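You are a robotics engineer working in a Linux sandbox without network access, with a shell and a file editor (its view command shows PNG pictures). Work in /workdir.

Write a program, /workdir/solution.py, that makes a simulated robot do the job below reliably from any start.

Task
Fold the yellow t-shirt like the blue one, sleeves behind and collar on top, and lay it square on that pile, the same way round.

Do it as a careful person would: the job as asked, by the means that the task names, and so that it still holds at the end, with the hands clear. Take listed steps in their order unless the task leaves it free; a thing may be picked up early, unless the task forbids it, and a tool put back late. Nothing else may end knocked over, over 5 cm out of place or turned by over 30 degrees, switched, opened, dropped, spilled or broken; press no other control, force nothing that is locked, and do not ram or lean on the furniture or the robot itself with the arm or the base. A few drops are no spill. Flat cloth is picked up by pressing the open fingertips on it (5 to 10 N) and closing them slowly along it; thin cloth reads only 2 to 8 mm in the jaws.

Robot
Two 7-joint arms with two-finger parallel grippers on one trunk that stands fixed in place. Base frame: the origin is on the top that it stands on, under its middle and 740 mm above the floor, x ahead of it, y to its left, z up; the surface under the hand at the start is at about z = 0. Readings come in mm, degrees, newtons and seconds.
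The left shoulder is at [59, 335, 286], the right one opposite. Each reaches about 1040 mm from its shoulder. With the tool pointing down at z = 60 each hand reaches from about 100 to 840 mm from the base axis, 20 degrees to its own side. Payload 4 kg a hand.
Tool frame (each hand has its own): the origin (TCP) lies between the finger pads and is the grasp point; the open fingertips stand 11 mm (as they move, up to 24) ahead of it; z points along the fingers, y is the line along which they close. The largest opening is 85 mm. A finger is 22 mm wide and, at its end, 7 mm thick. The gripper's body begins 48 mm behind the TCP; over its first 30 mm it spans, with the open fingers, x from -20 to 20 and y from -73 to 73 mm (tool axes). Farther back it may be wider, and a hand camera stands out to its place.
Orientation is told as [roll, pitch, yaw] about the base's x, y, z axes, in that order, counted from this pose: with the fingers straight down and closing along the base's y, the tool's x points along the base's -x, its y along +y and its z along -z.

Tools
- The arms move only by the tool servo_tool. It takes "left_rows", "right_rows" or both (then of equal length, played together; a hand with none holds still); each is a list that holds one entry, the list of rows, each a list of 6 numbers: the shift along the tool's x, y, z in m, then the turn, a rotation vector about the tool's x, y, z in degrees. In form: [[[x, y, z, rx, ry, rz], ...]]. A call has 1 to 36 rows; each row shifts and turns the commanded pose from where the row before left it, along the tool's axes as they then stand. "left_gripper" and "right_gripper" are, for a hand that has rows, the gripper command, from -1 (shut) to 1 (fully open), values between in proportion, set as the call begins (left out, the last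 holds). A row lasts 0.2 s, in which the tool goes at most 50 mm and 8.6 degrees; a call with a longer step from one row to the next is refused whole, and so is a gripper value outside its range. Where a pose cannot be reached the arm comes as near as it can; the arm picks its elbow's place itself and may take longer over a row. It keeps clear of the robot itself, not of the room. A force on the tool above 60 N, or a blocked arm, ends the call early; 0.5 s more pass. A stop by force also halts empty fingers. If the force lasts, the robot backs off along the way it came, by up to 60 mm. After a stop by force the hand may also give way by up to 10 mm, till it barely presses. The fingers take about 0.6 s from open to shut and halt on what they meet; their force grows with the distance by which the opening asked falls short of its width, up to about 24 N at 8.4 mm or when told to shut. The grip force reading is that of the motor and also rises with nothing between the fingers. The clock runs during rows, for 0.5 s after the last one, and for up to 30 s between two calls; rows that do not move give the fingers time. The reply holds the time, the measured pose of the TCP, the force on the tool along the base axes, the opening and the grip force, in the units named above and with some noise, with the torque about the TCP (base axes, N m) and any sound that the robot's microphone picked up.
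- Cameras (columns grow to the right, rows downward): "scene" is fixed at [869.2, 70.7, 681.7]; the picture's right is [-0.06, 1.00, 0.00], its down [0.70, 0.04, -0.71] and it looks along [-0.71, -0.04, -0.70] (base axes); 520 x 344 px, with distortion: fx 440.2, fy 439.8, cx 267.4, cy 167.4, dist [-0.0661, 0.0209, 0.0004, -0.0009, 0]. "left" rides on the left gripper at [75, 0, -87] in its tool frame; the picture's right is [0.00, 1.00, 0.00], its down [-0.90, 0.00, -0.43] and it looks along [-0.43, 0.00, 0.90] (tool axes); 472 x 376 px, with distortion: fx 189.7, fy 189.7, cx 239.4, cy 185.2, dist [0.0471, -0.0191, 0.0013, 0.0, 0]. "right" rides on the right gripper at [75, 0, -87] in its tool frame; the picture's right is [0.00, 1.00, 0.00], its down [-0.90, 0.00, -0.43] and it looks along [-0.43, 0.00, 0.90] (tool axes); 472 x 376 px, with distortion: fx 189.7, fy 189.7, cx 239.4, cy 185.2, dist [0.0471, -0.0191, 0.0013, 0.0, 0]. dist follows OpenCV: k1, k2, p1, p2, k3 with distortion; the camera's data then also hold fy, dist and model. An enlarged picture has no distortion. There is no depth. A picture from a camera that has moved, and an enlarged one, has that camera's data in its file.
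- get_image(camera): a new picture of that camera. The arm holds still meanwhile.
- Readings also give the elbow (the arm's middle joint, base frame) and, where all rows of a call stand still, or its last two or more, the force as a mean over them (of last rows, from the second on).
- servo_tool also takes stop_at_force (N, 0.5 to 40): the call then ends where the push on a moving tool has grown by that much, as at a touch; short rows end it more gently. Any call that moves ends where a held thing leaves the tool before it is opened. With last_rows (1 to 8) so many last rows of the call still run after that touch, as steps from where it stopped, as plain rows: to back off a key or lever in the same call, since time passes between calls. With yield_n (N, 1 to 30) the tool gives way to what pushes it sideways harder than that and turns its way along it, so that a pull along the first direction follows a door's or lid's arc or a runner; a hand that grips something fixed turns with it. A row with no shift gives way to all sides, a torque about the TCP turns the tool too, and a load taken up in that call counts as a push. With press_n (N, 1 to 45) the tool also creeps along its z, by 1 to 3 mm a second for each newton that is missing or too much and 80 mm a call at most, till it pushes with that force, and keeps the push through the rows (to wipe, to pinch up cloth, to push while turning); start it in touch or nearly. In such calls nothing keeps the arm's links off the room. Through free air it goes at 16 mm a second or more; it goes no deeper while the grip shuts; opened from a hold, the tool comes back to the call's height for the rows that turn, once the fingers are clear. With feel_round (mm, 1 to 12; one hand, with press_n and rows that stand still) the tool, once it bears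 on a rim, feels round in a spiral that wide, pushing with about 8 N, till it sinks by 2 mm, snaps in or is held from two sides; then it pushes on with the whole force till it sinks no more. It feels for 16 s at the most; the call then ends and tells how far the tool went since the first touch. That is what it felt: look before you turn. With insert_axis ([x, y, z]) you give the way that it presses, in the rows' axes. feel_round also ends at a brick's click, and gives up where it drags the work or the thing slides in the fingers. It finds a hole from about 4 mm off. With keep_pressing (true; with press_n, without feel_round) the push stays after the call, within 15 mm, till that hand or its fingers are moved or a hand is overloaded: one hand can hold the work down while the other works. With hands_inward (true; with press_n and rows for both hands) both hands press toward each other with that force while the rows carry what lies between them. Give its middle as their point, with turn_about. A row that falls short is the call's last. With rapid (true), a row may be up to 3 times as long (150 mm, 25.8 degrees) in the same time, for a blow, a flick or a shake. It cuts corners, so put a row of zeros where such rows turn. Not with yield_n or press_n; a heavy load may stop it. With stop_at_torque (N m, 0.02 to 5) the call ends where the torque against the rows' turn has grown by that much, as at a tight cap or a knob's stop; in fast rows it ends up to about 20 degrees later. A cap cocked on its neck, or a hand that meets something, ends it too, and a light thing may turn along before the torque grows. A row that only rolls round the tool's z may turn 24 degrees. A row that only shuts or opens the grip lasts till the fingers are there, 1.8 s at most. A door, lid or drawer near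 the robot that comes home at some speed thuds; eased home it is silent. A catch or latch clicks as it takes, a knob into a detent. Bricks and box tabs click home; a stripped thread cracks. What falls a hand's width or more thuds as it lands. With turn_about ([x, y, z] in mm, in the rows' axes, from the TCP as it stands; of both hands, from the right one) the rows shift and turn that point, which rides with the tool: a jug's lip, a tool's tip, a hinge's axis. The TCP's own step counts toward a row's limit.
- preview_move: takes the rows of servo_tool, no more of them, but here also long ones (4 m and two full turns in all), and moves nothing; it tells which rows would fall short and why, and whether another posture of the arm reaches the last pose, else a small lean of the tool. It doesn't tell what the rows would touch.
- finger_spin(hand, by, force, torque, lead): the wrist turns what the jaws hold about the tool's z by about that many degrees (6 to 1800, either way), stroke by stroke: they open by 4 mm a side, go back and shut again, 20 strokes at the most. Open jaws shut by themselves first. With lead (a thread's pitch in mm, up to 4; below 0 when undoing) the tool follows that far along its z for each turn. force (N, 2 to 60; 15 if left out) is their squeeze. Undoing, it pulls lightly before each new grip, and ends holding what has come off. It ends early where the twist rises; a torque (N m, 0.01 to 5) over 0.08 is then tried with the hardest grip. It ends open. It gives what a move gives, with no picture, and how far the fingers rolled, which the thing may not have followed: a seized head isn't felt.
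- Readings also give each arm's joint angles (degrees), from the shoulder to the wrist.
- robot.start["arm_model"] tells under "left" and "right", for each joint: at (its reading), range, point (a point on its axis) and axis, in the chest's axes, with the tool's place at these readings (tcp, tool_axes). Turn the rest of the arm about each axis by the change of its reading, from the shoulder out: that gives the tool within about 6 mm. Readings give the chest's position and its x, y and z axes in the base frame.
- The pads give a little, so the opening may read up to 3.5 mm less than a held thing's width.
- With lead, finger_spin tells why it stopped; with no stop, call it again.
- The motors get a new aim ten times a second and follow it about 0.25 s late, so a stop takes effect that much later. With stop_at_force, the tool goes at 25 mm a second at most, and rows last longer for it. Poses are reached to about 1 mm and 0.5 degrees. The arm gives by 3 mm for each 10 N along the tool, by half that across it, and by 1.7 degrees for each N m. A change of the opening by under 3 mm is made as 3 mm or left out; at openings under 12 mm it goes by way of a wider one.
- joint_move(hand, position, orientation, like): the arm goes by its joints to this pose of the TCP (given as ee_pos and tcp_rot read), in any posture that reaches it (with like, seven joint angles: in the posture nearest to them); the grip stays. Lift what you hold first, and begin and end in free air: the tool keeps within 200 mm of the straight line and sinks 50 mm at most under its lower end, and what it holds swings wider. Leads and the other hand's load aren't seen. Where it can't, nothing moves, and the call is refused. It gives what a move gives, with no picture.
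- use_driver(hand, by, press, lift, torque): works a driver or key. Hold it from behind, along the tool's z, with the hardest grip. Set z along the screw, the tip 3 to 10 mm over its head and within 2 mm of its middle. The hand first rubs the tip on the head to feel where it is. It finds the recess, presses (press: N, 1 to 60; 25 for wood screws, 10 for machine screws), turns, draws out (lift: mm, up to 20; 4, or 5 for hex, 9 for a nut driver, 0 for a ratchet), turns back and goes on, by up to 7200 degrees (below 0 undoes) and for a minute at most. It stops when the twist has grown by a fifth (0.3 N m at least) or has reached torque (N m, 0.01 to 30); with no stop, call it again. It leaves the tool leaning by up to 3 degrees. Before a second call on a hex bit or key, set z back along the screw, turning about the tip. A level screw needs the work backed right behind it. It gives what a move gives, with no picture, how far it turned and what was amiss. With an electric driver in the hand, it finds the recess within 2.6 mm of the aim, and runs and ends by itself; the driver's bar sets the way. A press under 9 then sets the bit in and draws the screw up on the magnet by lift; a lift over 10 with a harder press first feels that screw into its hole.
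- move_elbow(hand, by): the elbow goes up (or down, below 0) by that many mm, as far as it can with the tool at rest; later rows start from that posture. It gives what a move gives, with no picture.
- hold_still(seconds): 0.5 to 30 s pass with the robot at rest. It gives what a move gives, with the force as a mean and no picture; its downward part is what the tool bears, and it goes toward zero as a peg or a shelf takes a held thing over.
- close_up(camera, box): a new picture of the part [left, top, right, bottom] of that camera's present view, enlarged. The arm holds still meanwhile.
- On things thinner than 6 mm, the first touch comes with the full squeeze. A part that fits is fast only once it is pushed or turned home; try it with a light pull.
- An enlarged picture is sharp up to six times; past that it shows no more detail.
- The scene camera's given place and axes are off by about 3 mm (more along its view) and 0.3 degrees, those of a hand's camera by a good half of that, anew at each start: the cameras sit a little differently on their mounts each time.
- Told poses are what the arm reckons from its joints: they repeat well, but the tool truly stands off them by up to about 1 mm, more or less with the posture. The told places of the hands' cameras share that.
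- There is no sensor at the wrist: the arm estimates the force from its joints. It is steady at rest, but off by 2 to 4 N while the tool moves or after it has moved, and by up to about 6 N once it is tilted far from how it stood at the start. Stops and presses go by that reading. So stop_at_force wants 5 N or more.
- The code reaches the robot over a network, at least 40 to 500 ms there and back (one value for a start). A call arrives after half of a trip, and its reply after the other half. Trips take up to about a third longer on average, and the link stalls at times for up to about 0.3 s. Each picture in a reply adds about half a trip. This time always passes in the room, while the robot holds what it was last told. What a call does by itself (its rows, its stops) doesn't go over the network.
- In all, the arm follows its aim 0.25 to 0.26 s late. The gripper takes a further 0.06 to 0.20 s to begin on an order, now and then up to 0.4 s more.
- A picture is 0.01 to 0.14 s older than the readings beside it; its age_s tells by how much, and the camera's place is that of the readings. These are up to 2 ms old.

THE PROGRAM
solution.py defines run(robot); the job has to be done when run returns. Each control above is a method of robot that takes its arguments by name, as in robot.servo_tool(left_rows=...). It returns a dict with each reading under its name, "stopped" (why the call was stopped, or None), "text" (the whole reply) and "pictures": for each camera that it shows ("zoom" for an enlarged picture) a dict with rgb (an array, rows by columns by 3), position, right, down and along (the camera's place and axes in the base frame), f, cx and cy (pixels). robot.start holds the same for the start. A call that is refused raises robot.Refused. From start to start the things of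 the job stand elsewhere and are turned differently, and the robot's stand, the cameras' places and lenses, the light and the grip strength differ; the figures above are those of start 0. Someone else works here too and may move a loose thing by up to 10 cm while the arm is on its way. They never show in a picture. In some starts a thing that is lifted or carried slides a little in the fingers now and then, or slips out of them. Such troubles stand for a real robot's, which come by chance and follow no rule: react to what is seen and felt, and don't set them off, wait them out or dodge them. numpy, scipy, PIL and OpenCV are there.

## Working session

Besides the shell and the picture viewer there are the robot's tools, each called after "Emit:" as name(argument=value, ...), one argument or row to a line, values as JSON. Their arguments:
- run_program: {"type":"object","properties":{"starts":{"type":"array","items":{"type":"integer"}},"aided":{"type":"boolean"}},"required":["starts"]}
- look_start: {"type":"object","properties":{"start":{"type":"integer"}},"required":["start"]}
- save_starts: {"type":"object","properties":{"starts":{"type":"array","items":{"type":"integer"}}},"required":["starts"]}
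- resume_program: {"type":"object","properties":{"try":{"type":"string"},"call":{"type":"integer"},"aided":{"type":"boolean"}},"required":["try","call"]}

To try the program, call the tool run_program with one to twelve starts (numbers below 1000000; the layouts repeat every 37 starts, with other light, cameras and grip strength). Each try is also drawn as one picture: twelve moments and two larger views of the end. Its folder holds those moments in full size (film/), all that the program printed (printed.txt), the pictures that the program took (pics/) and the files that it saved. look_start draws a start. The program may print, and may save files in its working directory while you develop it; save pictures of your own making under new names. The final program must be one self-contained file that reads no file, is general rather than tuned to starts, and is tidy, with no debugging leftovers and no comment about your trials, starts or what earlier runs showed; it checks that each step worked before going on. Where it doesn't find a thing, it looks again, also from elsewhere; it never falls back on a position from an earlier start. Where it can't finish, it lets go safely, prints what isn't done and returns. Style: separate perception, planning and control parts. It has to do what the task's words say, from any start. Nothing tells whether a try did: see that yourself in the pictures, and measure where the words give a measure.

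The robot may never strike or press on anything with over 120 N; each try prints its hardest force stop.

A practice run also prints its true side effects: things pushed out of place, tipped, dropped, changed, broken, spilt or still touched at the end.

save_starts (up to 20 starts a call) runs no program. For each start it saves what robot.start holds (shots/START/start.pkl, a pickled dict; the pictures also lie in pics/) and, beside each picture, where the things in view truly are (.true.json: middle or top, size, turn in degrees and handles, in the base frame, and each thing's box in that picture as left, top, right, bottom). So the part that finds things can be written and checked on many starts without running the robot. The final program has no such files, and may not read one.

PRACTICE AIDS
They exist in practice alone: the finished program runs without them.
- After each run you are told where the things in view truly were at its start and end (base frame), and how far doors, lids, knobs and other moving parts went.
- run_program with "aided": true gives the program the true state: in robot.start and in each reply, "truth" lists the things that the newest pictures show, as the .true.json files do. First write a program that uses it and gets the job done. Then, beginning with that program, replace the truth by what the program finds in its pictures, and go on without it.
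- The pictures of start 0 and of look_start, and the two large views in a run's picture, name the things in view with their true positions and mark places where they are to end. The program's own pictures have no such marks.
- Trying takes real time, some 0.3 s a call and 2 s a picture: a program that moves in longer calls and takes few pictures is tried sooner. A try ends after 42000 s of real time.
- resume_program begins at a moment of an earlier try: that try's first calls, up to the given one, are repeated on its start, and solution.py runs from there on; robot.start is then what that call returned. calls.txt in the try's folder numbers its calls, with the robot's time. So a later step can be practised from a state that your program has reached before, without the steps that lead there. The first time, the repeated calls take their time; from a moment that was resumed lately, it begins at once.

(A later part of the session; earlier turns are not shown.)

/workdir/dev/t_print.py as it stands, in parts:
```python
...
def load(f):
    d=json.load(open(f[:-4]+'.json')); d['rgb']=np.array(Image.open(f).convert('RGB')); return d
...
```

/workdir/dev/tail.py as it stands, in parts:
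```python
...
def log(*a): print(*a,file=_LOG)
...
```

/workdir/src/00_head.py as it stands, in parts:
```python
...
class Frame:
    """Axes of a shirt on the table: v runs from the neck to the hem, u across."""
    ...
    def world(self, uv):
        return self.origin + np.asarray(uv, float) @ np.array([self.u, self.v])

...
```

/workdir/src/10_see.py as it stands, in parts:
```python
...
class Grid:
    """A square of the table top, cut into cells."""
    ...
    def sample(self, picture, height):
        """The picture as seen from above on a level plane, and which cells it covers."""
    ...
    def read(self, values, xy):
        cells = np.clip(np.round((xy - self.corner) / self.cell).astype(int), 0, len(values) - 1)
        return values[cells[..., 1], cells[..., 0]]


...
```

```bash
cd /workdir && cat src/50_job.py
```

```text
# ================================================================ control: handling the cloth

class Hands:
    """Carries out planned moves with the cloth, and checks by sight and touch that they take."""

    def __init__(self, arms, table):
        self.arms, self.table = arms, table
        self.baulked = False  # the last move was given up because the cloth seemed to have been moved
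        self.blocked = False  # it was given up because an arm could not follow it

    def take(self, move, plan, outline, height):
        """Go to the cloth and pinch it. Tells whether every hand holds it."""
        arms = self.arms
        arms.travel({hand: poses[0] for hand, poses in plan.poses.items()}, plan.joints)
        self.blocked = False
        self.baulked = not self.baulked and not all(
            lies_as_before(arms.picture(hand), outline, poses[PINCH, :2], height, self.table)
            for hand, poses in plan.poses.items())
        if self.baulked:
            return False
        for deeper in (0, 1.5):
            if arms.glide(plan.part(1, PINCH), 70, move.opening):
                break
            self.pinch({hand: poses[PINCH] - np.r_[0, 0, deeper, 0, 0, 0] for hand, poses in plan.poses.items()}, move.opening)
            if self.holding(plan.poses, THINNEST if deeper else move.thickness):
                return True
            arms.glide({hand: [arms.aim[hand] + (0, 0, rise, 0, 0, 0) for rise in (2, 4, 6)] for hand in plan.poses},
                       opening=move.opening)
        arms.glide(plan.part(0, 1), 70)
        return False

    def pinch(self, poses, opening):
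        """Press the open fingertips on the cloth and close them, easing up as they lengthen."""
        arms = self.arms
        if len(poses) == 1:
            # A single hand may meet the pile or thick cloth, so it feels its way down.
            if arms.glide({hand: [pose] for hand, pose in poses.items()}, 15, stop_at_force=12):
                poses = {hand: arms.aim[hand] for hand in poses}
        elif arms.glide({hand: [pose] for hand, pose in poses.items()}, 15):
            return
        rises = np.array([-0.5, -1, -0.5, 0, 0.5]) + (opening - 34) / 6 * np.array([0.5, 1, 1, 1, 1])
        thick = {hand: 0.3 * max(arms.force(hand)[2] - 10, 0) for hand in poses}
        arms.glide({hand: [pose + (0, 0, rise + thick[hand], 0, 0, 0) for rise in rises] for hand, pose in poses.items()},
                   opening=0, rapid=False)

    def holding(self, hands, thickness=THINNEST):
        return all(thickness < self.arms.width(hand) < 20 for hand in hands)

    def lead(self, move, plan, first, last):
        """Carry the cloth along a part of the plan. Tells whether it is still held; if not, it has been put down."""
        arms = self.arms
        stopped = arms.glide(plan.part(first, last), move.stride)
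        if not stopped and self.holding(plan.poses):
            return True
        print("A move was broken off:", stopped or "the cloth left the fingers")
        self.blocked = self.holding(plan.poses)
        reached = PINCH + np.argmin(sum(length(poses[PINCH:last, :3] - arms.aim[hand][:3])
                                        for hand, poses in plan.poses.items()))
        if move.opens_out and not self.holding(plan.poses):
            arms.glide({hand: poses[min(reached + 1, len(poses) + RELEASE - 1):RELEASE]
                        for hand, poses in plan.poses.items()}, move.stride)
        else:
            arms.glide({hand: [*poses[reached:PINCH:-1], poses[PINCH] + (0, 0, 15, 0, 0, 0)]
                        for hand, poses in plan.poses.items()}, move.stride)
        arms.lift_off(plan.poses)
        return False

    def let_go(self, plan):
        if self.arms.glide(plan.part(RELEASE), 75, RELEASE_OPENING):
            self.arms.lift_off(plan.poses)

    def perform(self, move, plan, outline, height=3.0):
        """Tells whether the move was made to its end."""
        if plan.cost > FEASIBLE or not self.take(move, plan, outline, height):
            return False
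        if not self.lead(move, plan, PINCH + 1, RELEASE):
            return False
        self.let_go(plan)
        return True

    def spread(self, choice, outline):
        """Like perform, but the hands move apart only till the cloth is taut, and less far if their hold is weak."""
        arms, move, plan = self.arms, choice.move, choice.plan
        stretch = RELEASE - 4
        if not self.take(move, plan, outline, 10) or not self.lead(move, plan, PINCH + 1, stretch):
            return False
        narrow, wide = (distance(*move.tracks[:, step, :2]) for step in (-5, -4))
        weak = min(arms.grip_force(hand) for hand in plan.poses) < 15
        share = max((wide - 55 * weak - narrow) / (wide - narrow), 0.1)
        taut = arms.glide({hand: [poses[stretch - 1] * (1 - share) + poses[stretch] * share]
                           for hand, poses in plan.poses.items()}, stop_at_force=5)
        if taut or weak:
            half = distance(*(arms.aim[hand][:2] for hand in plan.poses)) / 2 - (6 if taut else 0)
            lay = short_lay(choice.frame, move.tracks[0, -1, 3] - 90, half)
            narrower = Move(tracks_of(lay[:1] + lay)).plan({hand: (arms.aim[hand], arms.joints(hand)) for hand in plan.poses})
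            plan.poses = {hand: np.vstack([poses[:stretch], narrower.poses[hand][1:]]) for hand, poses in plan.poses.items()}
        if not self.lead(move, plan, stretch, RELEASE):
            return False
        self.let_go(plan)
        return True


# ================================================================ control: the job

# Poses of the left hand, mirrored for the right one, from which the table is surveyed: from ahead, then the sides.
SURVEYS = np.array([(310, 170, 540, 0, 20, 0), (270, 230, 500, 0, 26, 0), (150, 500, 520, 90, 0, 20)], float)


class Setback(Exception):
    """The shirt does not lie as the next step needs it."""


class Job:
    def __init__(self, arms):
        self.arms = arms
        self.hands = self.table = self.workplace = None
        self.place = None  # where the shirt is thought to be
        self.leeway = 1.0  # grows with each new beginning

    # ---- looking

    def survey(self, pose):
        self.arms.travel({"left": pose, "right": pose * (1, -1, 1, -1, 1, -1)})
        return [self.arms.picture(camera) for camera in (*HANDS, "scene")]

    def search(self, colour, known=None, pictures=None):
        """Places where cloth of this colour may be, looking from further viewpoints as long as more are asked for."""
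        if known is not None:
            yield known
        for pose in SURVEYS:
            yield from find_patches(pictures or self.survey(pose), colour, self.table if colour == "yellow" else None)[:3]
            pictures = None

    def look_at_pile(self, place, choice=0):
        return see_pile(self.arms.look_down(place, 210, PILE_HEIGHT, choice), place, 210)

    def find_pile(self, known=None, pictures=None):
        for choice in (0, 1):
            for place in self.search("blue", known, pictures):
                pile = self.look_at_pile(place, choice)
                if pile and distance(pile.origin, place) > 45:
                    pile = self.look_at_pile(pile.origin, choice) or pile
                if pile:
                    return pile
        raise Stuck("the pile of folded shirts is not to be seen")

    def check_pile(self):
        """Look at the pile again; if it has been moved, plan the work anew."""
        known = self.workplace.pile
        pile = self.look_at_pile(known.origin) or self.look_at_pile(known.origin, 1) or known
        if abs(known.local(pile.world(PILE_CORNERS)) - PILE_CORNERS).max() > 20:
            pile = self.look_at_pile(pile.origin) or pile
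            self.workplace = Workplace(self.table, pile)
        return pile

    def look_round(self):
        pictures = self.survey(SURVEYS[0])
        pile = self.find_pile(pictures=pictures)
        self.table = find_table(pictures[:2], pile.world(PILE_CORNERS))
        if self.table is None:
            self.table = find_table(self.survey(SURVEYS[1])[:2], pile.world(PILE_CORNERS))
        if self.table is None:
            raise Stuck("the table's edges are not to be seen")
        self.hands, self.workplace = Hands(self.arms, self.table), Workplace(self.table, pile)
        self.place = next(self.search("yellow", pictures=pictures), None)

    def look_at_shirt(self, radius, height=3.0):
        for place in self.search("yellow", self.place):
            shirt = None
            for choice in (0, 0, 1):
                picture = self.arms.look_down(place, radius, height, choice)
                shirt = see_shirt(picture, place, radius, height, self.table if height < PILE_HEIGHT else None) or shirt
                if shirt is None or shirt.whole:
                    break
                place, size = cv2.minEnclosingCircle(shirt.outline.astype(np.float32))
                place, radius = np.array(place), min(size + 70, 340)
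            if shirt:
                self.place = middle(shirt.outline)
                return shirt
        raise Stuck("the yellow shirt is not to be seen")

    def fits(self, shirt, frame, sides):
        """The shirt's frame, if it lies face down as it should with these sides folded."""
        frame, flaw = fit_pattern(shirt.outline, sides, frame)
        return frame if flaw < self.leeway and shirt.print_area < 150 else None

    # ---- laying the shirt flat

    def shake_out(self, shirt, held, count):
        """Lift the shirt by two tips, or else by one, and put it down more open. Tells where the hands let go."""
        work = self.workplace
        for tips in [pair for pair in tip_pairs(shirt.outline, held, count % 2 == 0) if work.pinch_cost(pair) < 5][:4]:
            choice = work.choose_spread(tips)
            if choice.cost < 40:
                if not self.hands.spread(choice, shirt.outline):
                    if self.hands.blocked:
                        work.shun(choice.frame)
                    return held
                self.place = choice.frame.world((0, SHORT_RUN / 2))
                return [self.arms.aim[hand][:2] for hand in HANDS]
        pinches = work.single_pinches(shirt.outline)
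        for point, height in pinches[count:] + pinches[:count]:
            choice = work.choose_pull(point, height, unit(middle(shirt.outline) - point))
            if choice.cost < 60:
                if self.hands.perform(choice.move, choice.plan, shirt.outline, height + 10):
                    self.place = choice.frame.world((0, SHORT_RUN / 2))
                return []
        raise Stuck("the shirt lies where no hand can pinch it")

    def can_fold(self, shirt, frame):
        folds = [side_fold(frame, side, *side_points(shirt.outline, frame, side)) for side in (-1, 1)]
        return all(move.plan().cost < FEASIBLE - 1 for move in (*folds, half_fold(frame)))

    def lay_flat(self):
        """Bring the shirt to lie flat and face down where it can be folded. Tells its frame and how it looks."""
        work = self.workplace
        expected, hidden_face, held, shakes, lays, misfits = None, None, [], 0, 0, 0
        for _ in range(20):
            shirt = self.look_at_shirt(325 if lays or shakes else 220)
            frame = expected and self.fits(shirt, expected, ())
            if frame and self.can_fold(shirt, frame):
                return frame, shirt
            if frame:
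                work.shun(expected)
            elif expected:
                self.leeway, misfits = self.leeway + 0.05, misfits + 1
            hem, choice = find_hem(shirt.outline), Choice()
            if misfits > 1 or lays > 4:
                # A pleat may be caught at the hem; it falls out while the shirt hangs by its sleeves.
                held, shakes = hem[0] if hem else held, 1
            elif hem and work.pinch_cost(hem[0] + hem[1] * 4) < 9:
                choice, face = work.choose_hem_lay(*hem, shirt.print_area > 150 or bool(hidden_face), hidden_face is None)
            expected, hidden_face = None, None
            if choice.move is None or choice.plan.cost > FEASIBLE:
                held, shakes, lays, misfits = self.shake_out(shirt, held, shakes), shakes + 1, 0, 0
                continue
            lays += 1
            if self.hands.perform(choice.move, choice.plan, shirt.outline):
                held, hidden_face, expected = [], face, choice.frame if face is None else None
                self.place = choice.frame.world((0, BODY_LENGTH * 0.45 if expected else SHORT_RUN / 2))
            elif self.hands.blocked:
                work.shun(choice.frame)
        raise Stuck("the shirt would not lie flat")

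    # ---- folding

    def fold(self, frame, shirt, sides, make_move):
        """Make the next fold on the shirt whose sides are folded so far. Tells its frame."""
        for _ in range(3):
            shirt = shirt or self.look_at_shirt(315 if len(sides) < 2 else 275, 3 + 3 * len(sides))
            frame = self.fits(shirt, frame, sides)
            if frame is None:
                raise Setback("a fold came out crooked")
            move = make_move(shirt.outline, frame)
            if self.hands.perform(move, move.plan(), shirt.outline):
                return frame
            shirt = None
        raise Setback("a fold could not be made")

    def fold_up(self):
        frame, shirt = self.lay_flat()
        frame = self.fold(frame, shirt, (), lambda outline, f: side_fold(f, 1, *side_points(outline, f, 1)))
        frame = self.fold(frame, None, (1,), lambda outline, f: side_fold(f, -1, *side_points(outline, f, -1)))
        frame = self.fold(frame, None, (1, -1), lambda outline, f: half_fold(f, *hem_of_strip(outline, f)))
        self.place = frame.world((0, FOLDED_LENGTH / 2))
        return frame

    # ---- piling

    def look_at_folded(self, frame, face_up):
        """The folded shirt, a frame at its middle that is turned like the given one, and its size."""
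        shirt = self.look_at_shirt(190, 15 + PILE_HEIGHT * face_up)
        found, size, flaw = see_folded(shirt.outline, frame)
        if flaw > (1 if face_up else self.leeway + 0.2):
            raise Setback("the folded shirt is not square")
        aside, along = found.local(shirt.print_place)
        if (shirt.print_area > 150) != face_up or face_up and (abs(aside) > 35 or along < 0):
            raise Setback("the folded shirt is not the right way round")
        return shirt, found, size

    def put_on_pile(self, frame):
        """Turn the folded shirt over on to the pile. Tells the pile's frame."""
        for _ in range(3):
            pile = self.check_pile()
            shirt, frame, size = self.look_at_folded(frame, False)
            choice = choose_carry(frame.moved(0, -size[1] / 2), pile, size[1], size[0] / 2 - 22)
            if choice.plan.cost > FEASIBLE:
                break
            if self.hands.perform(choice.move, choice.plan, shirt.outline, 15):
                self.place = pile.origin
                return pile
        raise Setback("the folded shirt could not be carried to the pile")

    def inspect(self, pile):
        shirt, frame, size = self.look_at_folded(pile, True)
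        if len(shirt.blue) > 300 or abs(pile.local(frame.world(CORNERS * size)) - PILE_CORNERS).max() > 25:
            raise Setback("the folded shirt does not lie square on the pile")

    def do(self):
        self.look_round()
        for _ in range(4):
            try:
                return self.inspect(self.put_on_pile(self.fold_up()))
            except Setback as setback:
                print("Beginning again:", setback)
                self.leeway += 0.15
                self.check_pile()
        raise Stuck("the shirt would not fold neatly")


def run(robot):
    arms = Arms(robot)
    try:
        Job(arms).do()
        print("The yellow shirt lies folded on the pile.")
    except (Stuck, robot.Refused) as trouble:
        print("Not done: the yellow shirt is not folded and square on the pile, because", trouble)
    arms.withdraw()
```

```bash
cd /workdir && cat dev/sum.py dev/looks.py dev/mkres.py dev/res.py dev/x2.py dev/corners.py; ls runs | tail -30; ls runs/028_start2178 runs/028_start2178/pics | head -80
```

```text
"""sum.py RUN_PREFIX: short summary per start, and montage of the last two looks"""
import sys,re,glob,pickle,numpy as np,cv2
exec(open('src/00_head.py').read()+open('src/10_see.py').read())
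tiles=[]
for d in sorted(glob.glob('runs/%s_start*'%sys.argv[1])):
    L=open(d+'/log.txt').read(); s=d.split('start')[1]
    steps=''.join({'SPREAD':'S','HEMLAY':'H','PULL':'P','SIDE':'s','STRIP':'h','FOLDED':'F','MOVED':'m'}[m] for m in re.findall(r'^(?:==| ) (SPREAD|HEMLAY|PULL|SIDE|STRIP|FOLDED|MOVED)',L,re.M))
    F=re.findall(r'FOLDED \([^,]*,[^,]*,([^)]*)\) \[(.*?)\] flaw (\S+) rel \[(.*?)\]',L); P=re.findall(r'PILE \(.*,(.*)\)',L)
    print(s,'L%d'%(int(s)%37),steps,'flaws',' '.join(re.findall(r'^  flaw (\S+)',L,re.M)[-3:]),'|',*['%s f%s'%('x'.join(z.replace('.','').split()),f) for a,z,f,r in F[-2:]],F and '('+','.join(F[-1][3].split())+') %.1f'%((float(F[-1][0])-float(P[-1] if P[-1] else 0)+180)%360-180),re.findall(r'END real (\d+)',L))
    ks=sorted(glob.glob(d+'/k*_look.pkl')); on=[k for k in ks if pickle.load(open(k,'rb'))['h']>40]
    if on:
        k=pickle.load(open(on[-1],'rb')); B=[t for t in k['truth'] or [] if 'blue' in t['name']]
        p=re.findall(r'PILE \((.*),(.*),(.*)\)',L)[-1]; Pf=Frame(np.array(p[:2],float),float(p[2]))
        g=Grid((0,0),1,1); u,v=np.meshgrid(np.arange(-150,150,1.),np.arange(-160,160,1.)); g.points=Pf.world(np.stack([u,v],-1))
        rgb,_=g.sample(k['p'],57); im=np.ascontiguousarray(np.clip(rgb*215/np.percentile(rgb,98),0,255).astype('u1')[...,::-1])
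        cv2.rectangle(im,(150-94,160-118),(150+94,160+110),(255,0,0),1); cv2.putText(im,s,(2,14),0,.5,(255,255,255)); tiles.append(im)
if tiles:
    n=min(len(tiles),6)
    while len(tiles)%n: tiles.append(tiles[0]*0)
    cv2.imwrite('tmp/a.png',np.vstack([np.hstack(tiles[i:i+n]) for i in range(0,len(tiles),n)]))
"""looks.py OUT COLS CELL files...: top views of kept looks with the outline"""
import sys,pickle,glob
exec(open('src/00_head.py').read()+open('src/10_see.py').read())
out,cols,cell=sys.argv[1],int(sys.argv[2]),float(sys.argv[3]); tiles=[]
fs=sys.argv[4:]; L=[pickle.load(open(f,'rb')) for f in fs]; R=max(k['r'] for k in L)
for f,k in zip(fs,L):
    s=see_shirt(k['p'],k['c'],k['r'],k['h'],k['table']); g=Grid(middle(s.outline) if s else k['c'],R+10,cell)
    rgb,seen=g.sample(k['p'],k['h']); im=np.ascontiguousarray((np.clip(rgb*(200/np.percentile(rgb[seen],98)),0,255)*(.4+.6*seen[...,None])).astype('u1')[...,::-1])
    if s: cv2.polylines(im,[np.round((s.outline-g.corner)/cell).astype(int)],True,(255,0,0),1)
    im=np.ascontiguousarray(im[::-1]); cv2.putText(im,f.split('start')[1][:-9],(2,14),0,.5,(255,255,255)); tiles.append(im)
n=min(len(t) for t in tiles); tiles=[t[:n,:n] for t in tiles]
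while len(tiles)%cols: tiles.append(tiles[0]*0)
cv2.imwrite(out,np.vstack([np.hstack(tiles[i:i+cols]) for i in range(0,len(tiles),cols)]))
"""mkres.py RUNDIR CALL: writes dev/ctx.py with what the program knew at that call"""
import sys,re
L=open(sys.argv[1]+'/log.txt').read(); m=[m for m in re.finditer(r'^# (\d+) ',L,re.M) if int(m[1])>int(sys.argv[2])]
L=L[:m[0].start()] if m else L
open('dev/ctx.py','w').write('\nTABLE=%s\nPILE=(%s)\nFRAME=(%s)\n'%(re.findall(r'TABLE (.*)',L)[-1],re.findall(r'PILE \((.*)\)',L)[-1],(re.findall(r'MATCH \((.*?)\)',L) or ['0,0,0'])[-1]))


def job_at(robot, table, pile):
    arms=Arms(robot); job=Job(arms); job.table=np.array(table,float)
    Workplace.find_folding_frames=lambda s:[]
    job.hands,job.workplace=Hands(arms,job.table),Workplace(job.table,Frame(np.array(pile[:2],float),pile[2]))
    return job
def hang_state(job,tag,cam='scene',save=False):
    a=job.arms; p=a.robot.get_image(camera=cam); y=_thing(p.get('truth'),'yellow')
    if save: cv2.imwrite('x_%s.png'%tag,p['pictures'][cam]['rgb'][...,::-1])
    l,r=(a.pose(h)[:3] for h in HANDS); F=Frame((l+r)[:2]/2,bearing((l-r)[:2])-90)
    if y: print(tag,'t %.1f'%p.get('clock',0),'h %.0f'%l[2],[[*F.local(np.array(c[:2])).round().astype(int).tolist(),int(c[2])] for c in y['own_corners'][:2]+[y['neck']]])
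def on_pile_report(job,pile):
    job.place=pile.origin; s=job.look_at_shirt(190,57); F,size,flaw=see_folded(s.outline,pile); y=_thing(SPY.truth,'yellow')
    print('size',size.round(),'flaw %.2f'%flaw,'rel',pile.local(F.origin).round(),'%.1f'%((F.angle-pile.angle+180)%360-180),'top',y['top_z'],[[*pile.local(np.array(c[:2])).round().astype(int).tolist(),int(c[2])] for c in y['own_corners'][:2]+[y['neck']]])
def carry(frame, fold, half, pile, touch, hang_lean, end_lean):
    angle = frame.angle + 180; B=BITE; d=B-12
    end_angle, collar_end = nearest_turn(pile.angle, angle), pile.moved(0, 4 - fold / 2)
    grips = [grip(frame.world((0, fold - back-d)), angle, half, height)
             for back, height in ((12, 1), (25, 60), (90, 180), (150, 270))]
    grips += swing_over(frame.world((0, fold - 150-d)), angle, collar_end.world((0, touch)), end_angle, half,
                        PILE_HEIGHT + 250, hang_lean)
    steps = ((touch, 178-d, 0), (touch + 35, 165-d, 0.1), (110, 115-d, 0.4), (fold - 47-d, 60, 0.8), (fold - 21-d, 16, 1))
    grips += [grip(collar_end.world((0, v)), end_angle, half, PILE_HEIGHT + height, hang_lean + (end_lean - hang_lean) * share)
              for v, height, share in steps]
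    return Move(tracks_of(grips), stride=40, opening=OPEN)
def run(robot):
    job=job_at(robot,TABLE,PILE); a=job.arms; pile=job.workplace.pile
    frame=Frame(np.array(FRAME[:2],float),FRAME[2]).moved(0,120); job.place=frame.origin
    shirt,frame,size=job.look_at_folded(frame,False)
    u,v=frame.local(shirt.outline).T; print('edge',[round(v[abs(u-s*(size[0]/2-22))<8].max()-size[1]/2,1) for s in(-1,1)])
    c=choose_carry(frame.moved(0,-size[1]/2),pile,size[1],size[0]/2-22)
    assert job.hands.take(c.move,c.plan,shirt.outline,15); print([(a.width(h),a.grip_force(h)) for h in HANDS])
    n=len(c.plan.poses['left'])+RELEASE
    a.glide(c.plan.part(PINCH+1,n-5),40); hang_state(job,'hang',save=True)
    a.glide(c.plan.part(n-5,n),40); print([(a.width(h),a.grip_force(h)) for h in HANDS])
    job.hands.let_go(c.plan); on_pile_report(job,pile)
import sys,re,glob,pickle,numpy as np,cv2
exec(open('src/00_head.py').read()+open('src/10_see.py').read())
tiles=[]
for d in sorted(sum((glob.glob('runs/%s_start*'%a) for a in sys.argv[1:]),[])):
    L=open(d+'/log.txt').read().splitlines(); k=None; out=[]; fr=None; n=0
    for l in L:
        m=re.match(r'  SHIRT (k\d+)',l)
        if m: k=m.group(1)
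        m=re.match(r'  (MATCH|FOLDED) \(([^)]*)\)',l)
        if m: a=[float(x) for x in m.group(2).split(',')]; fr=Frame(np.array(a[:2]),a[2])
        if l.startswith('  STRIP') or l.startswith('  FOLDED'):
            K=pickle.load(open('%s/%s_look.pkl'%(d,k),'rb')); y=[t for t in K['truth'] if 'yellow' in t['name']][0]; c=np.array(y['own_corners'][:2]); uv=fr.local(c[:,:2])
            if l.startswith('  STRIP'):
                out=[]; s=see_shirt(K['p'],K['c'],K['r'],K['h'],K['table']); u,v=fr.local(s.outline).T; e=u[v>v.max()-50]; order=np.argsort(uv[:,0])
                out.append('edges %.0f %.0f'%(e.min(),e.max()))
                g=Grid((0,0),1,1); uu,vv=np.meshgrid(np.arange(-110,110,1.),np.arange(-10,460,1.)); g.points=fr.world(np.stack([uu,vv],-1)); rgb,_=g.sample(K['p'],6)
                im=np.ascontiguousarray(np.clip(rgb*215/np.percentile(rgb,98),0,255).astype('u1')[...,::-1]); cv2.putText(im,d[-4:],(2,14),0,.5,(255,255,255)); strip=im
            sg=-1 if K['h']>40 else 1
            out.append(' '.join('(%.0f,%.0f,%.0f)'%(sg*uv[i,0],uv[i,1],c[i,2]) for i in order))
            if K['h']>40: print(d[-4:],' | '.join(out),'top',y['top_z']); tiles.append(strip); break
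n=min(len(tiles),7)
while len(tiles)%n: tiles.append(tiles[0]*0)
cv2.imwrite('tmp/a.png',np.vstack([np.hstack(tiles[i:i+n]) for i in range(0,len(tiles),n)]))
022_start2103
022_start2106
023_start2100
024_start2100
025_start2100
026_start2112
026_start2115
026_start2119
026_start2121
026_start2122
026_start2124
026_start2125
026_start2128
026_start2130
026_start2132
026_start2142
026_start2143
027_start2142
028_start2154
028_start2155
028_start2163
028_start2164
028_start2166
028_start2170
028_start2171
028_start2172
028_start2173
028_start2175
028_start2176
028_start2178
runs/028_start2178:
calls.txt
film
film.png
k01_look.pkl
k02_look.pkl
k03_look.pkl
k04_look.pkl
k05_look.pkl
k06_hover.pkl
k07_look.pkl
k08_look.pkl
k09_look.pkl
k10_look.pkl
k11_look.pkl
k12_look.pkl
k13_look.pkl
k14_look.pkl
k15_look.pkl
k16_look.pkl
k17_hover.pkl
k18_look.pkl
k19_look.pkl
k20_look.pkl
k21_look.pkl
log.txt
pics
printed.txt
solution.py

runs/028_start2178/pics:
000_left.json
000_left.png
000_right.json
000_right.png
000_scene.json
000_scene.png
005_left.json
005_left.png
006_right.json
006_right.png
007_scene.json
007_scene.png
011_left.json
011_left.png
012_zoom.json
012_zoom.png
016_right.json
016_right.png
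017_zoom.json
017_zoom.png
021_left.json
021_left.png
022_right.json
022_right.png
037_right.json
037_right.png
038_zoom.json
038_zoom.png
042_left.json
042_left.png
043_right.json
043_right.png
054_right.json
054_right.png
055_zoom.json
055_zoom.png
059_right.json
059_right.png
060_left.json
060_left.png
070_right.json
070_right.png
071_zoom.json
071_zoom.png
075_right.json
075_right.png
076_left.json
076_left.png
086_left.json
```

```bash
cd /workdir && python3 dev/sum.py 028; grep -v '^#' runs/028_start2178/log.txt | head -60
```

```text
2154 L8 SHsssshFF flaws 0.84 0.71 0.56 | 170x213 f0.80 175x224 f0.60 (1.1,4.) 1.3 ['2319']
2155 L9 SHsssshFF flaws 0.78 0.61 0.35 | 179x225 f0.40 181x230 f0.44 (1.5,-3.8) 0.6 ['2260']
2163 L17 SHsssshFFPSHHSHHssssh flaws 0.89 0.85 0.35 | 167x221 f0.91 179x239 f1.01 (8.2,0.7) -3.2 ['3766']
2164 L18 SHsssshFF flaws 0.61 0.52 0.37 | 173x221 f0.66 180x234 f0.38 (-2.9,2.5) -0.3 ['1975']
2166 L20 SHsssshFF flaws 0.71 0.66 0.62 | 164x214 f1.04 166x225 f0.95 (3.2,3.6) -0.3 ['2209']
2170 L24 SHsssshFFPSSSSSSHSS flaws 0.58 0.61 4.77 | 165x215 f0.99 160x233 f1.22 (-1.,-3.3) -0.8 ['4145']
2171 L25 SHsssshFF flaws 0.71 0.61 0.49 | 173x215 f0.67 176x215 f0.56 (0.7,7.8) -2.2 ['2248']
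2172 L26 SHsssshFF flaws 0.83 0.48 0.43 | 169x219 f0.84 175x232 f0.57 (7.7,-1.4) -4.2 ['2202']
2173 L27 SHsssshFF flaws 0.79 0.53 0.37 | 171x220 f0.74 171x235 f0.74 (-1.1,2.4) 0.4 ['1951']
2175 L29 SHsssshFF flaws 0.79 0.73 0.49 | 168x222 f0.86 168x225 f0.87 (-1.,4.1) 0.0 ['2071']
2176 L30 SHsssshFF flaws 0.81 0.52 0.54 | 168x219 f0.88 170x229 f0.80 (3.8,4.6) -4.0 ['2260']
2178 L32 SHsssshmhFSSSSSSSmSSSH flaws 0.55 0.66 0.64 | 171x220 f1.37 (-2.8,119.5) 144.5 ['4490']
  PILE (633,122,316.0)
  TABLE [[525, 598], [-40, 598], [-40, -600], [104, -600], [914, 209]]
  FRAMES 60s [('2.3', '(356,-179,100.0)'), ('2.5', '(387,-223,105.0)'), ('3.3', '(369,-205,110.0)')]
  SHIRT k01 (30454, True, 258, 0)
  HEM None
== SPREAD [[289.0, 89.0], [332.0, -120.0]] cost 1.0 plan 2.0 (271,173,275.0)
== take cost 2.0 {'left': [290, 84, 2, 102, 2, -11], 'right': [334, -127, 3, 102, 3, -17]}
  SHIRT k02 (84855, True, 0, 14)
  HEM [[473.0, 116.0], [168.0, 118.0]]
== HEMLAY 0s up False cost 3.5 plan 2.2 (356,-179,100.0) rest None
== take cost 2.2 {'left': [467, 112, 0, 0, 0, 0], 'right': [167, 114, 3, 0, -18, 0]}
  SHIRT k03 (141532, True, 0, 529)
  MATCH (359,-187,99.2) 7.9 54.6 [238. 102.]
  flaw 0.85
  SIDE [[199.0, 130.0], [140.0, 429.0]]
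  SIDE [[155.0, 69.0], [150.0, 429.0]]
  MATCH (358,-187,99.1) 8.0 54.7 [238. 102.]
  flaw 0.85
  SIDE [[155.0, 69.0], [150.0, 429.0]]
== take cost 1.4 {'right': [196, -149, 2, 99, 2, -10], 'left': [142, 220, 4, -81, -4, 26]}
  SHIRT k04 (108208, True, 0, 348)
  MATCH (345,-187,98.4) 5.7 27.4 [-238.  102.]
  flaw 0.55
  SIDE [[208.0, 141.0], [135.0, 431.0]]
== take cost 1.0 {'right': [530, -17, 0, 98, 0, 0], 'left': [415, 259, 0, -82, 0, 0]}
  SHIRT k05 (71718, True, 0, 0)
  MATCH (343,-183,97.1) 5.5 18.6 [94. 22.]
  flaw 0.66
  STRIP [ -1.  66. 437.   0.]
== take cost 1.2 {'left': [351, 253, 2, 7, -11, -1], 'right': [231, 238, 2, 187, 11, 1]}
  MOVED? k06
  SHIRT k07 (71722, True, 0, 0)
  MATCH (343,-181,97.3) 5.3 17.9 [94. 22.]
  flaw 0.64
  STRIP [ -2.  66. 436.   0.]
== take cost 1.2 {'left': [350, 253, 2, 7, -11, -1], 'right': [231, 238, 2, 187, 11, 1]}
  PILE (633,122,315.5)
  SHIRT k08 (36724, True, 0, 0)
  FOLDED (331,-62,100.5) [171. 220.] flaw 1.37 rel [ -2.8 119.5]
  PILE (633,122,316.0)
  SHIRT k09 (38575, True, 0, 0)
  HEM None
== SPREAD [[239.0, 22.0], [413.0, -137.0]] cost 0.2 plan 0.8 (271,173,275.0)
== take cost 0.8 {'left': [233, 26, 3, -42, -13, 12], 'right': [413, -137, 0, -42, 0, 0]}
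  SHIRT k10 (28682, True, 0, 0)
  HEM None
== SPREAD [[250.0, -18.0], [352.0, -142.0]] cost 0.6 plan 1.5 (271,173,275.0)
== take cost 1.5 {'left': [247, -14, 2, -51, -7, 8], 'right': [347, -136, 4, -51, -16, 20]}
  SHIRT k11 (30881, False, 0, 1001)
  SHIRT k12 (29188, True, 38, 582)
  HEM None
== SPREAD [[38.0, 129.0], [98.0, -120.0]] cost 5.3 plan 4.6 (274,169,285.0)
== take cost 4.6 {'left': [36, 135, 2, -76, -3, 14], 'right': [99, -126, 2, -76, 3, -12]}
  SHIRT k13 (57629, True, 0, 426)
  HEM None
== SPREAD [[189.0, -90.0], [515.0, 62.0]] cost 0.2 plan 0.9 (271,173,275.0)
== take cost 0.9 {'right': [183, -93, 3, 25, -16, -8], 'left': [515, 62, 0, -155, 0, 0]}
  SHIRT k14 (65369, True, 292, 0)
  HEM None
== SPREAD [[165.0, 10.0], [513.0, -87.0]] cost 0.2 plan 0.8 (271,173,275.0)
```

```bash
cd /workdir && python3 dev/looks.py tmp/b.png 4 1.4 runs/028_start2178/k0[34578]_look.pkl runs/028_start2163/k0[3457]_look.pkl runs/028_start2163/k06_look.pkl 2>&1 | tail -3; cat runs/028_start2178/printed.txt | tail -20
```

```text
Beginning again: the folded shirt is not square
A move was broken off: stopped in row 8 (right hand): the held thing left the tool; the commanded pose is now the measured one
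dev limit
```

View /workdir/tmp/b.png

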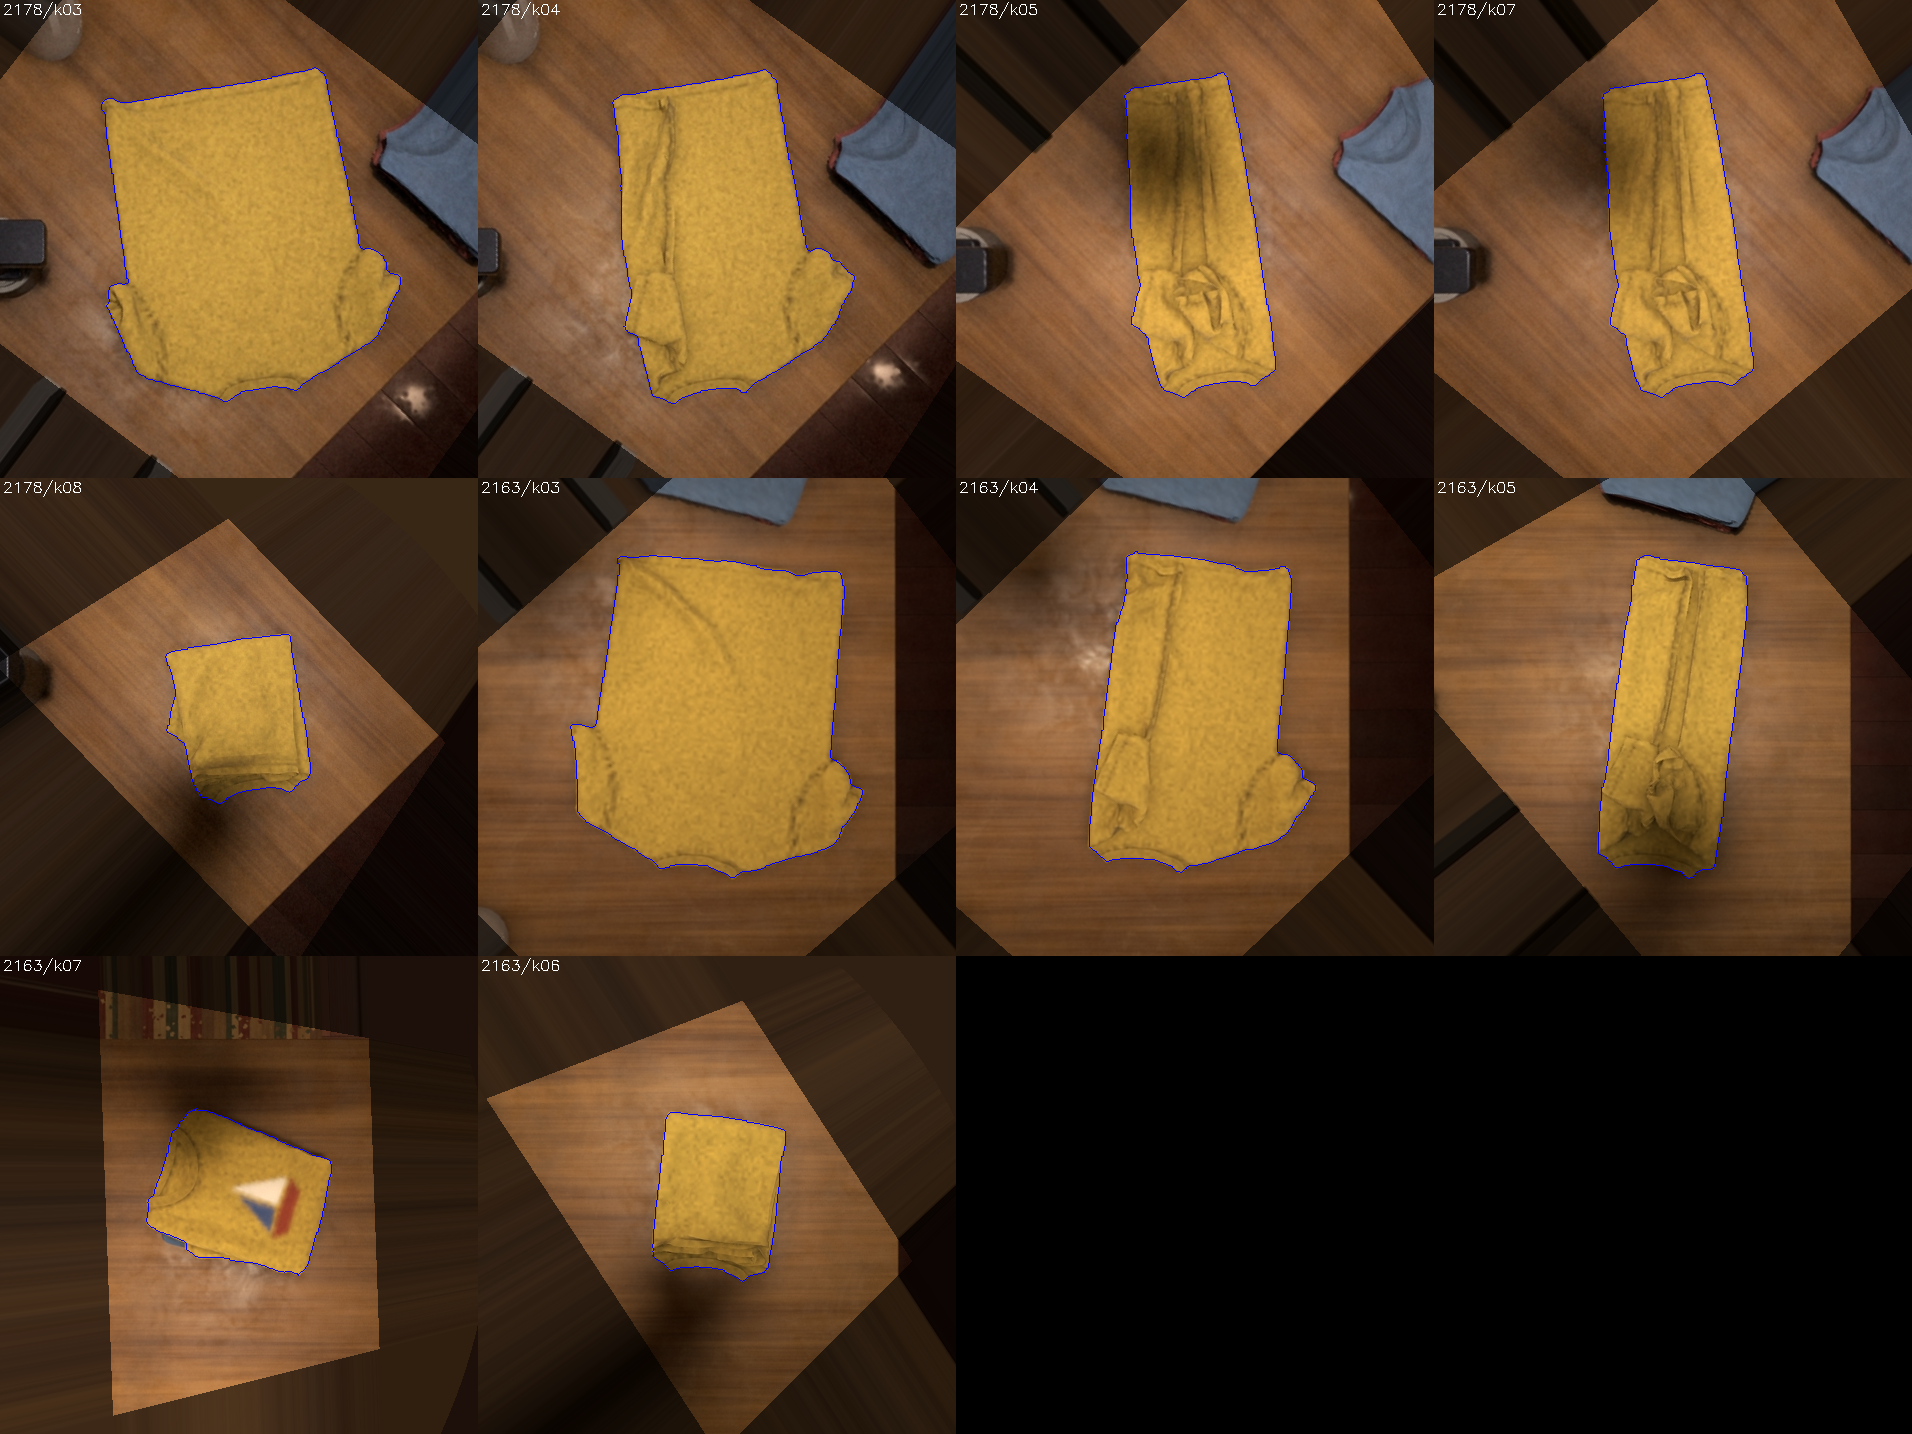

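```bash
cd /workdir && cat > dev/lays.py <<'E'
"""lays.py RUNS: every flat lay with face flag and the look after it"""
import sys,re,glob,pickle,numpy as np,cv2
exec(open('src/00_head.py').read()+open('src/10_see.py').read())
tiles=[]
for d in sorted(sum((glob.glob('runs/%s_start*'%a) for a in sys.argv[1:]),[])):
    L=open(d+'/log.txt').read()
    for m in re.finditer(r'== HEMLAY \S+ up (\w+) cost \S+ plan \S+ \((.*?)\) rest None(.*?)SHIRT (k\d+)[^\n]*\n  MATCH \((.*?)\) (\S+) (\S+)',L,re.S):
        if '==' in m[3].replace('== take',''): continue
        a=[float(x) for x in m[5].split(',')]; fr=Frame(np.array(a[:2]),a[2]); K=pickle.load(open('%s/%s_look.pkl'%(d,m[4]),'rb'))
        g=Grid((0,0),1,1); uu,vv=np.meshgrid(np.arange(-260,260,2.),np.arange(-30,470,2.)); g.points=fr.world(np.stack([uu,vv],-1)); rgb,_=g.sample(K['p'],3)
        im=np.ascontiguousarray(np.clip(rgb*215/np.percentile(rgb,98),0,255).astype('u1')[...,::-1]); cv2.putText(im,d[-4:]+' '+m[1]+' '+m[7],(2,14),0,.5,(255,255,255)); tiles.append((m[1],im))
tiles=[t for _,t in sorted(tiles,key=lambda e:e[0])]
n=min(len(tiles),7)
while len(tiles)%n: tiles.append(tiles[0]*0)
cv2.imwrite('tmp/a.png',np.vstack([np.hstack(tiles[i:i+n]) for i in range(0,len(tiles),n)]))
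E
python3 dev/lays.py 022 026 028
```

```text
(no output)
```

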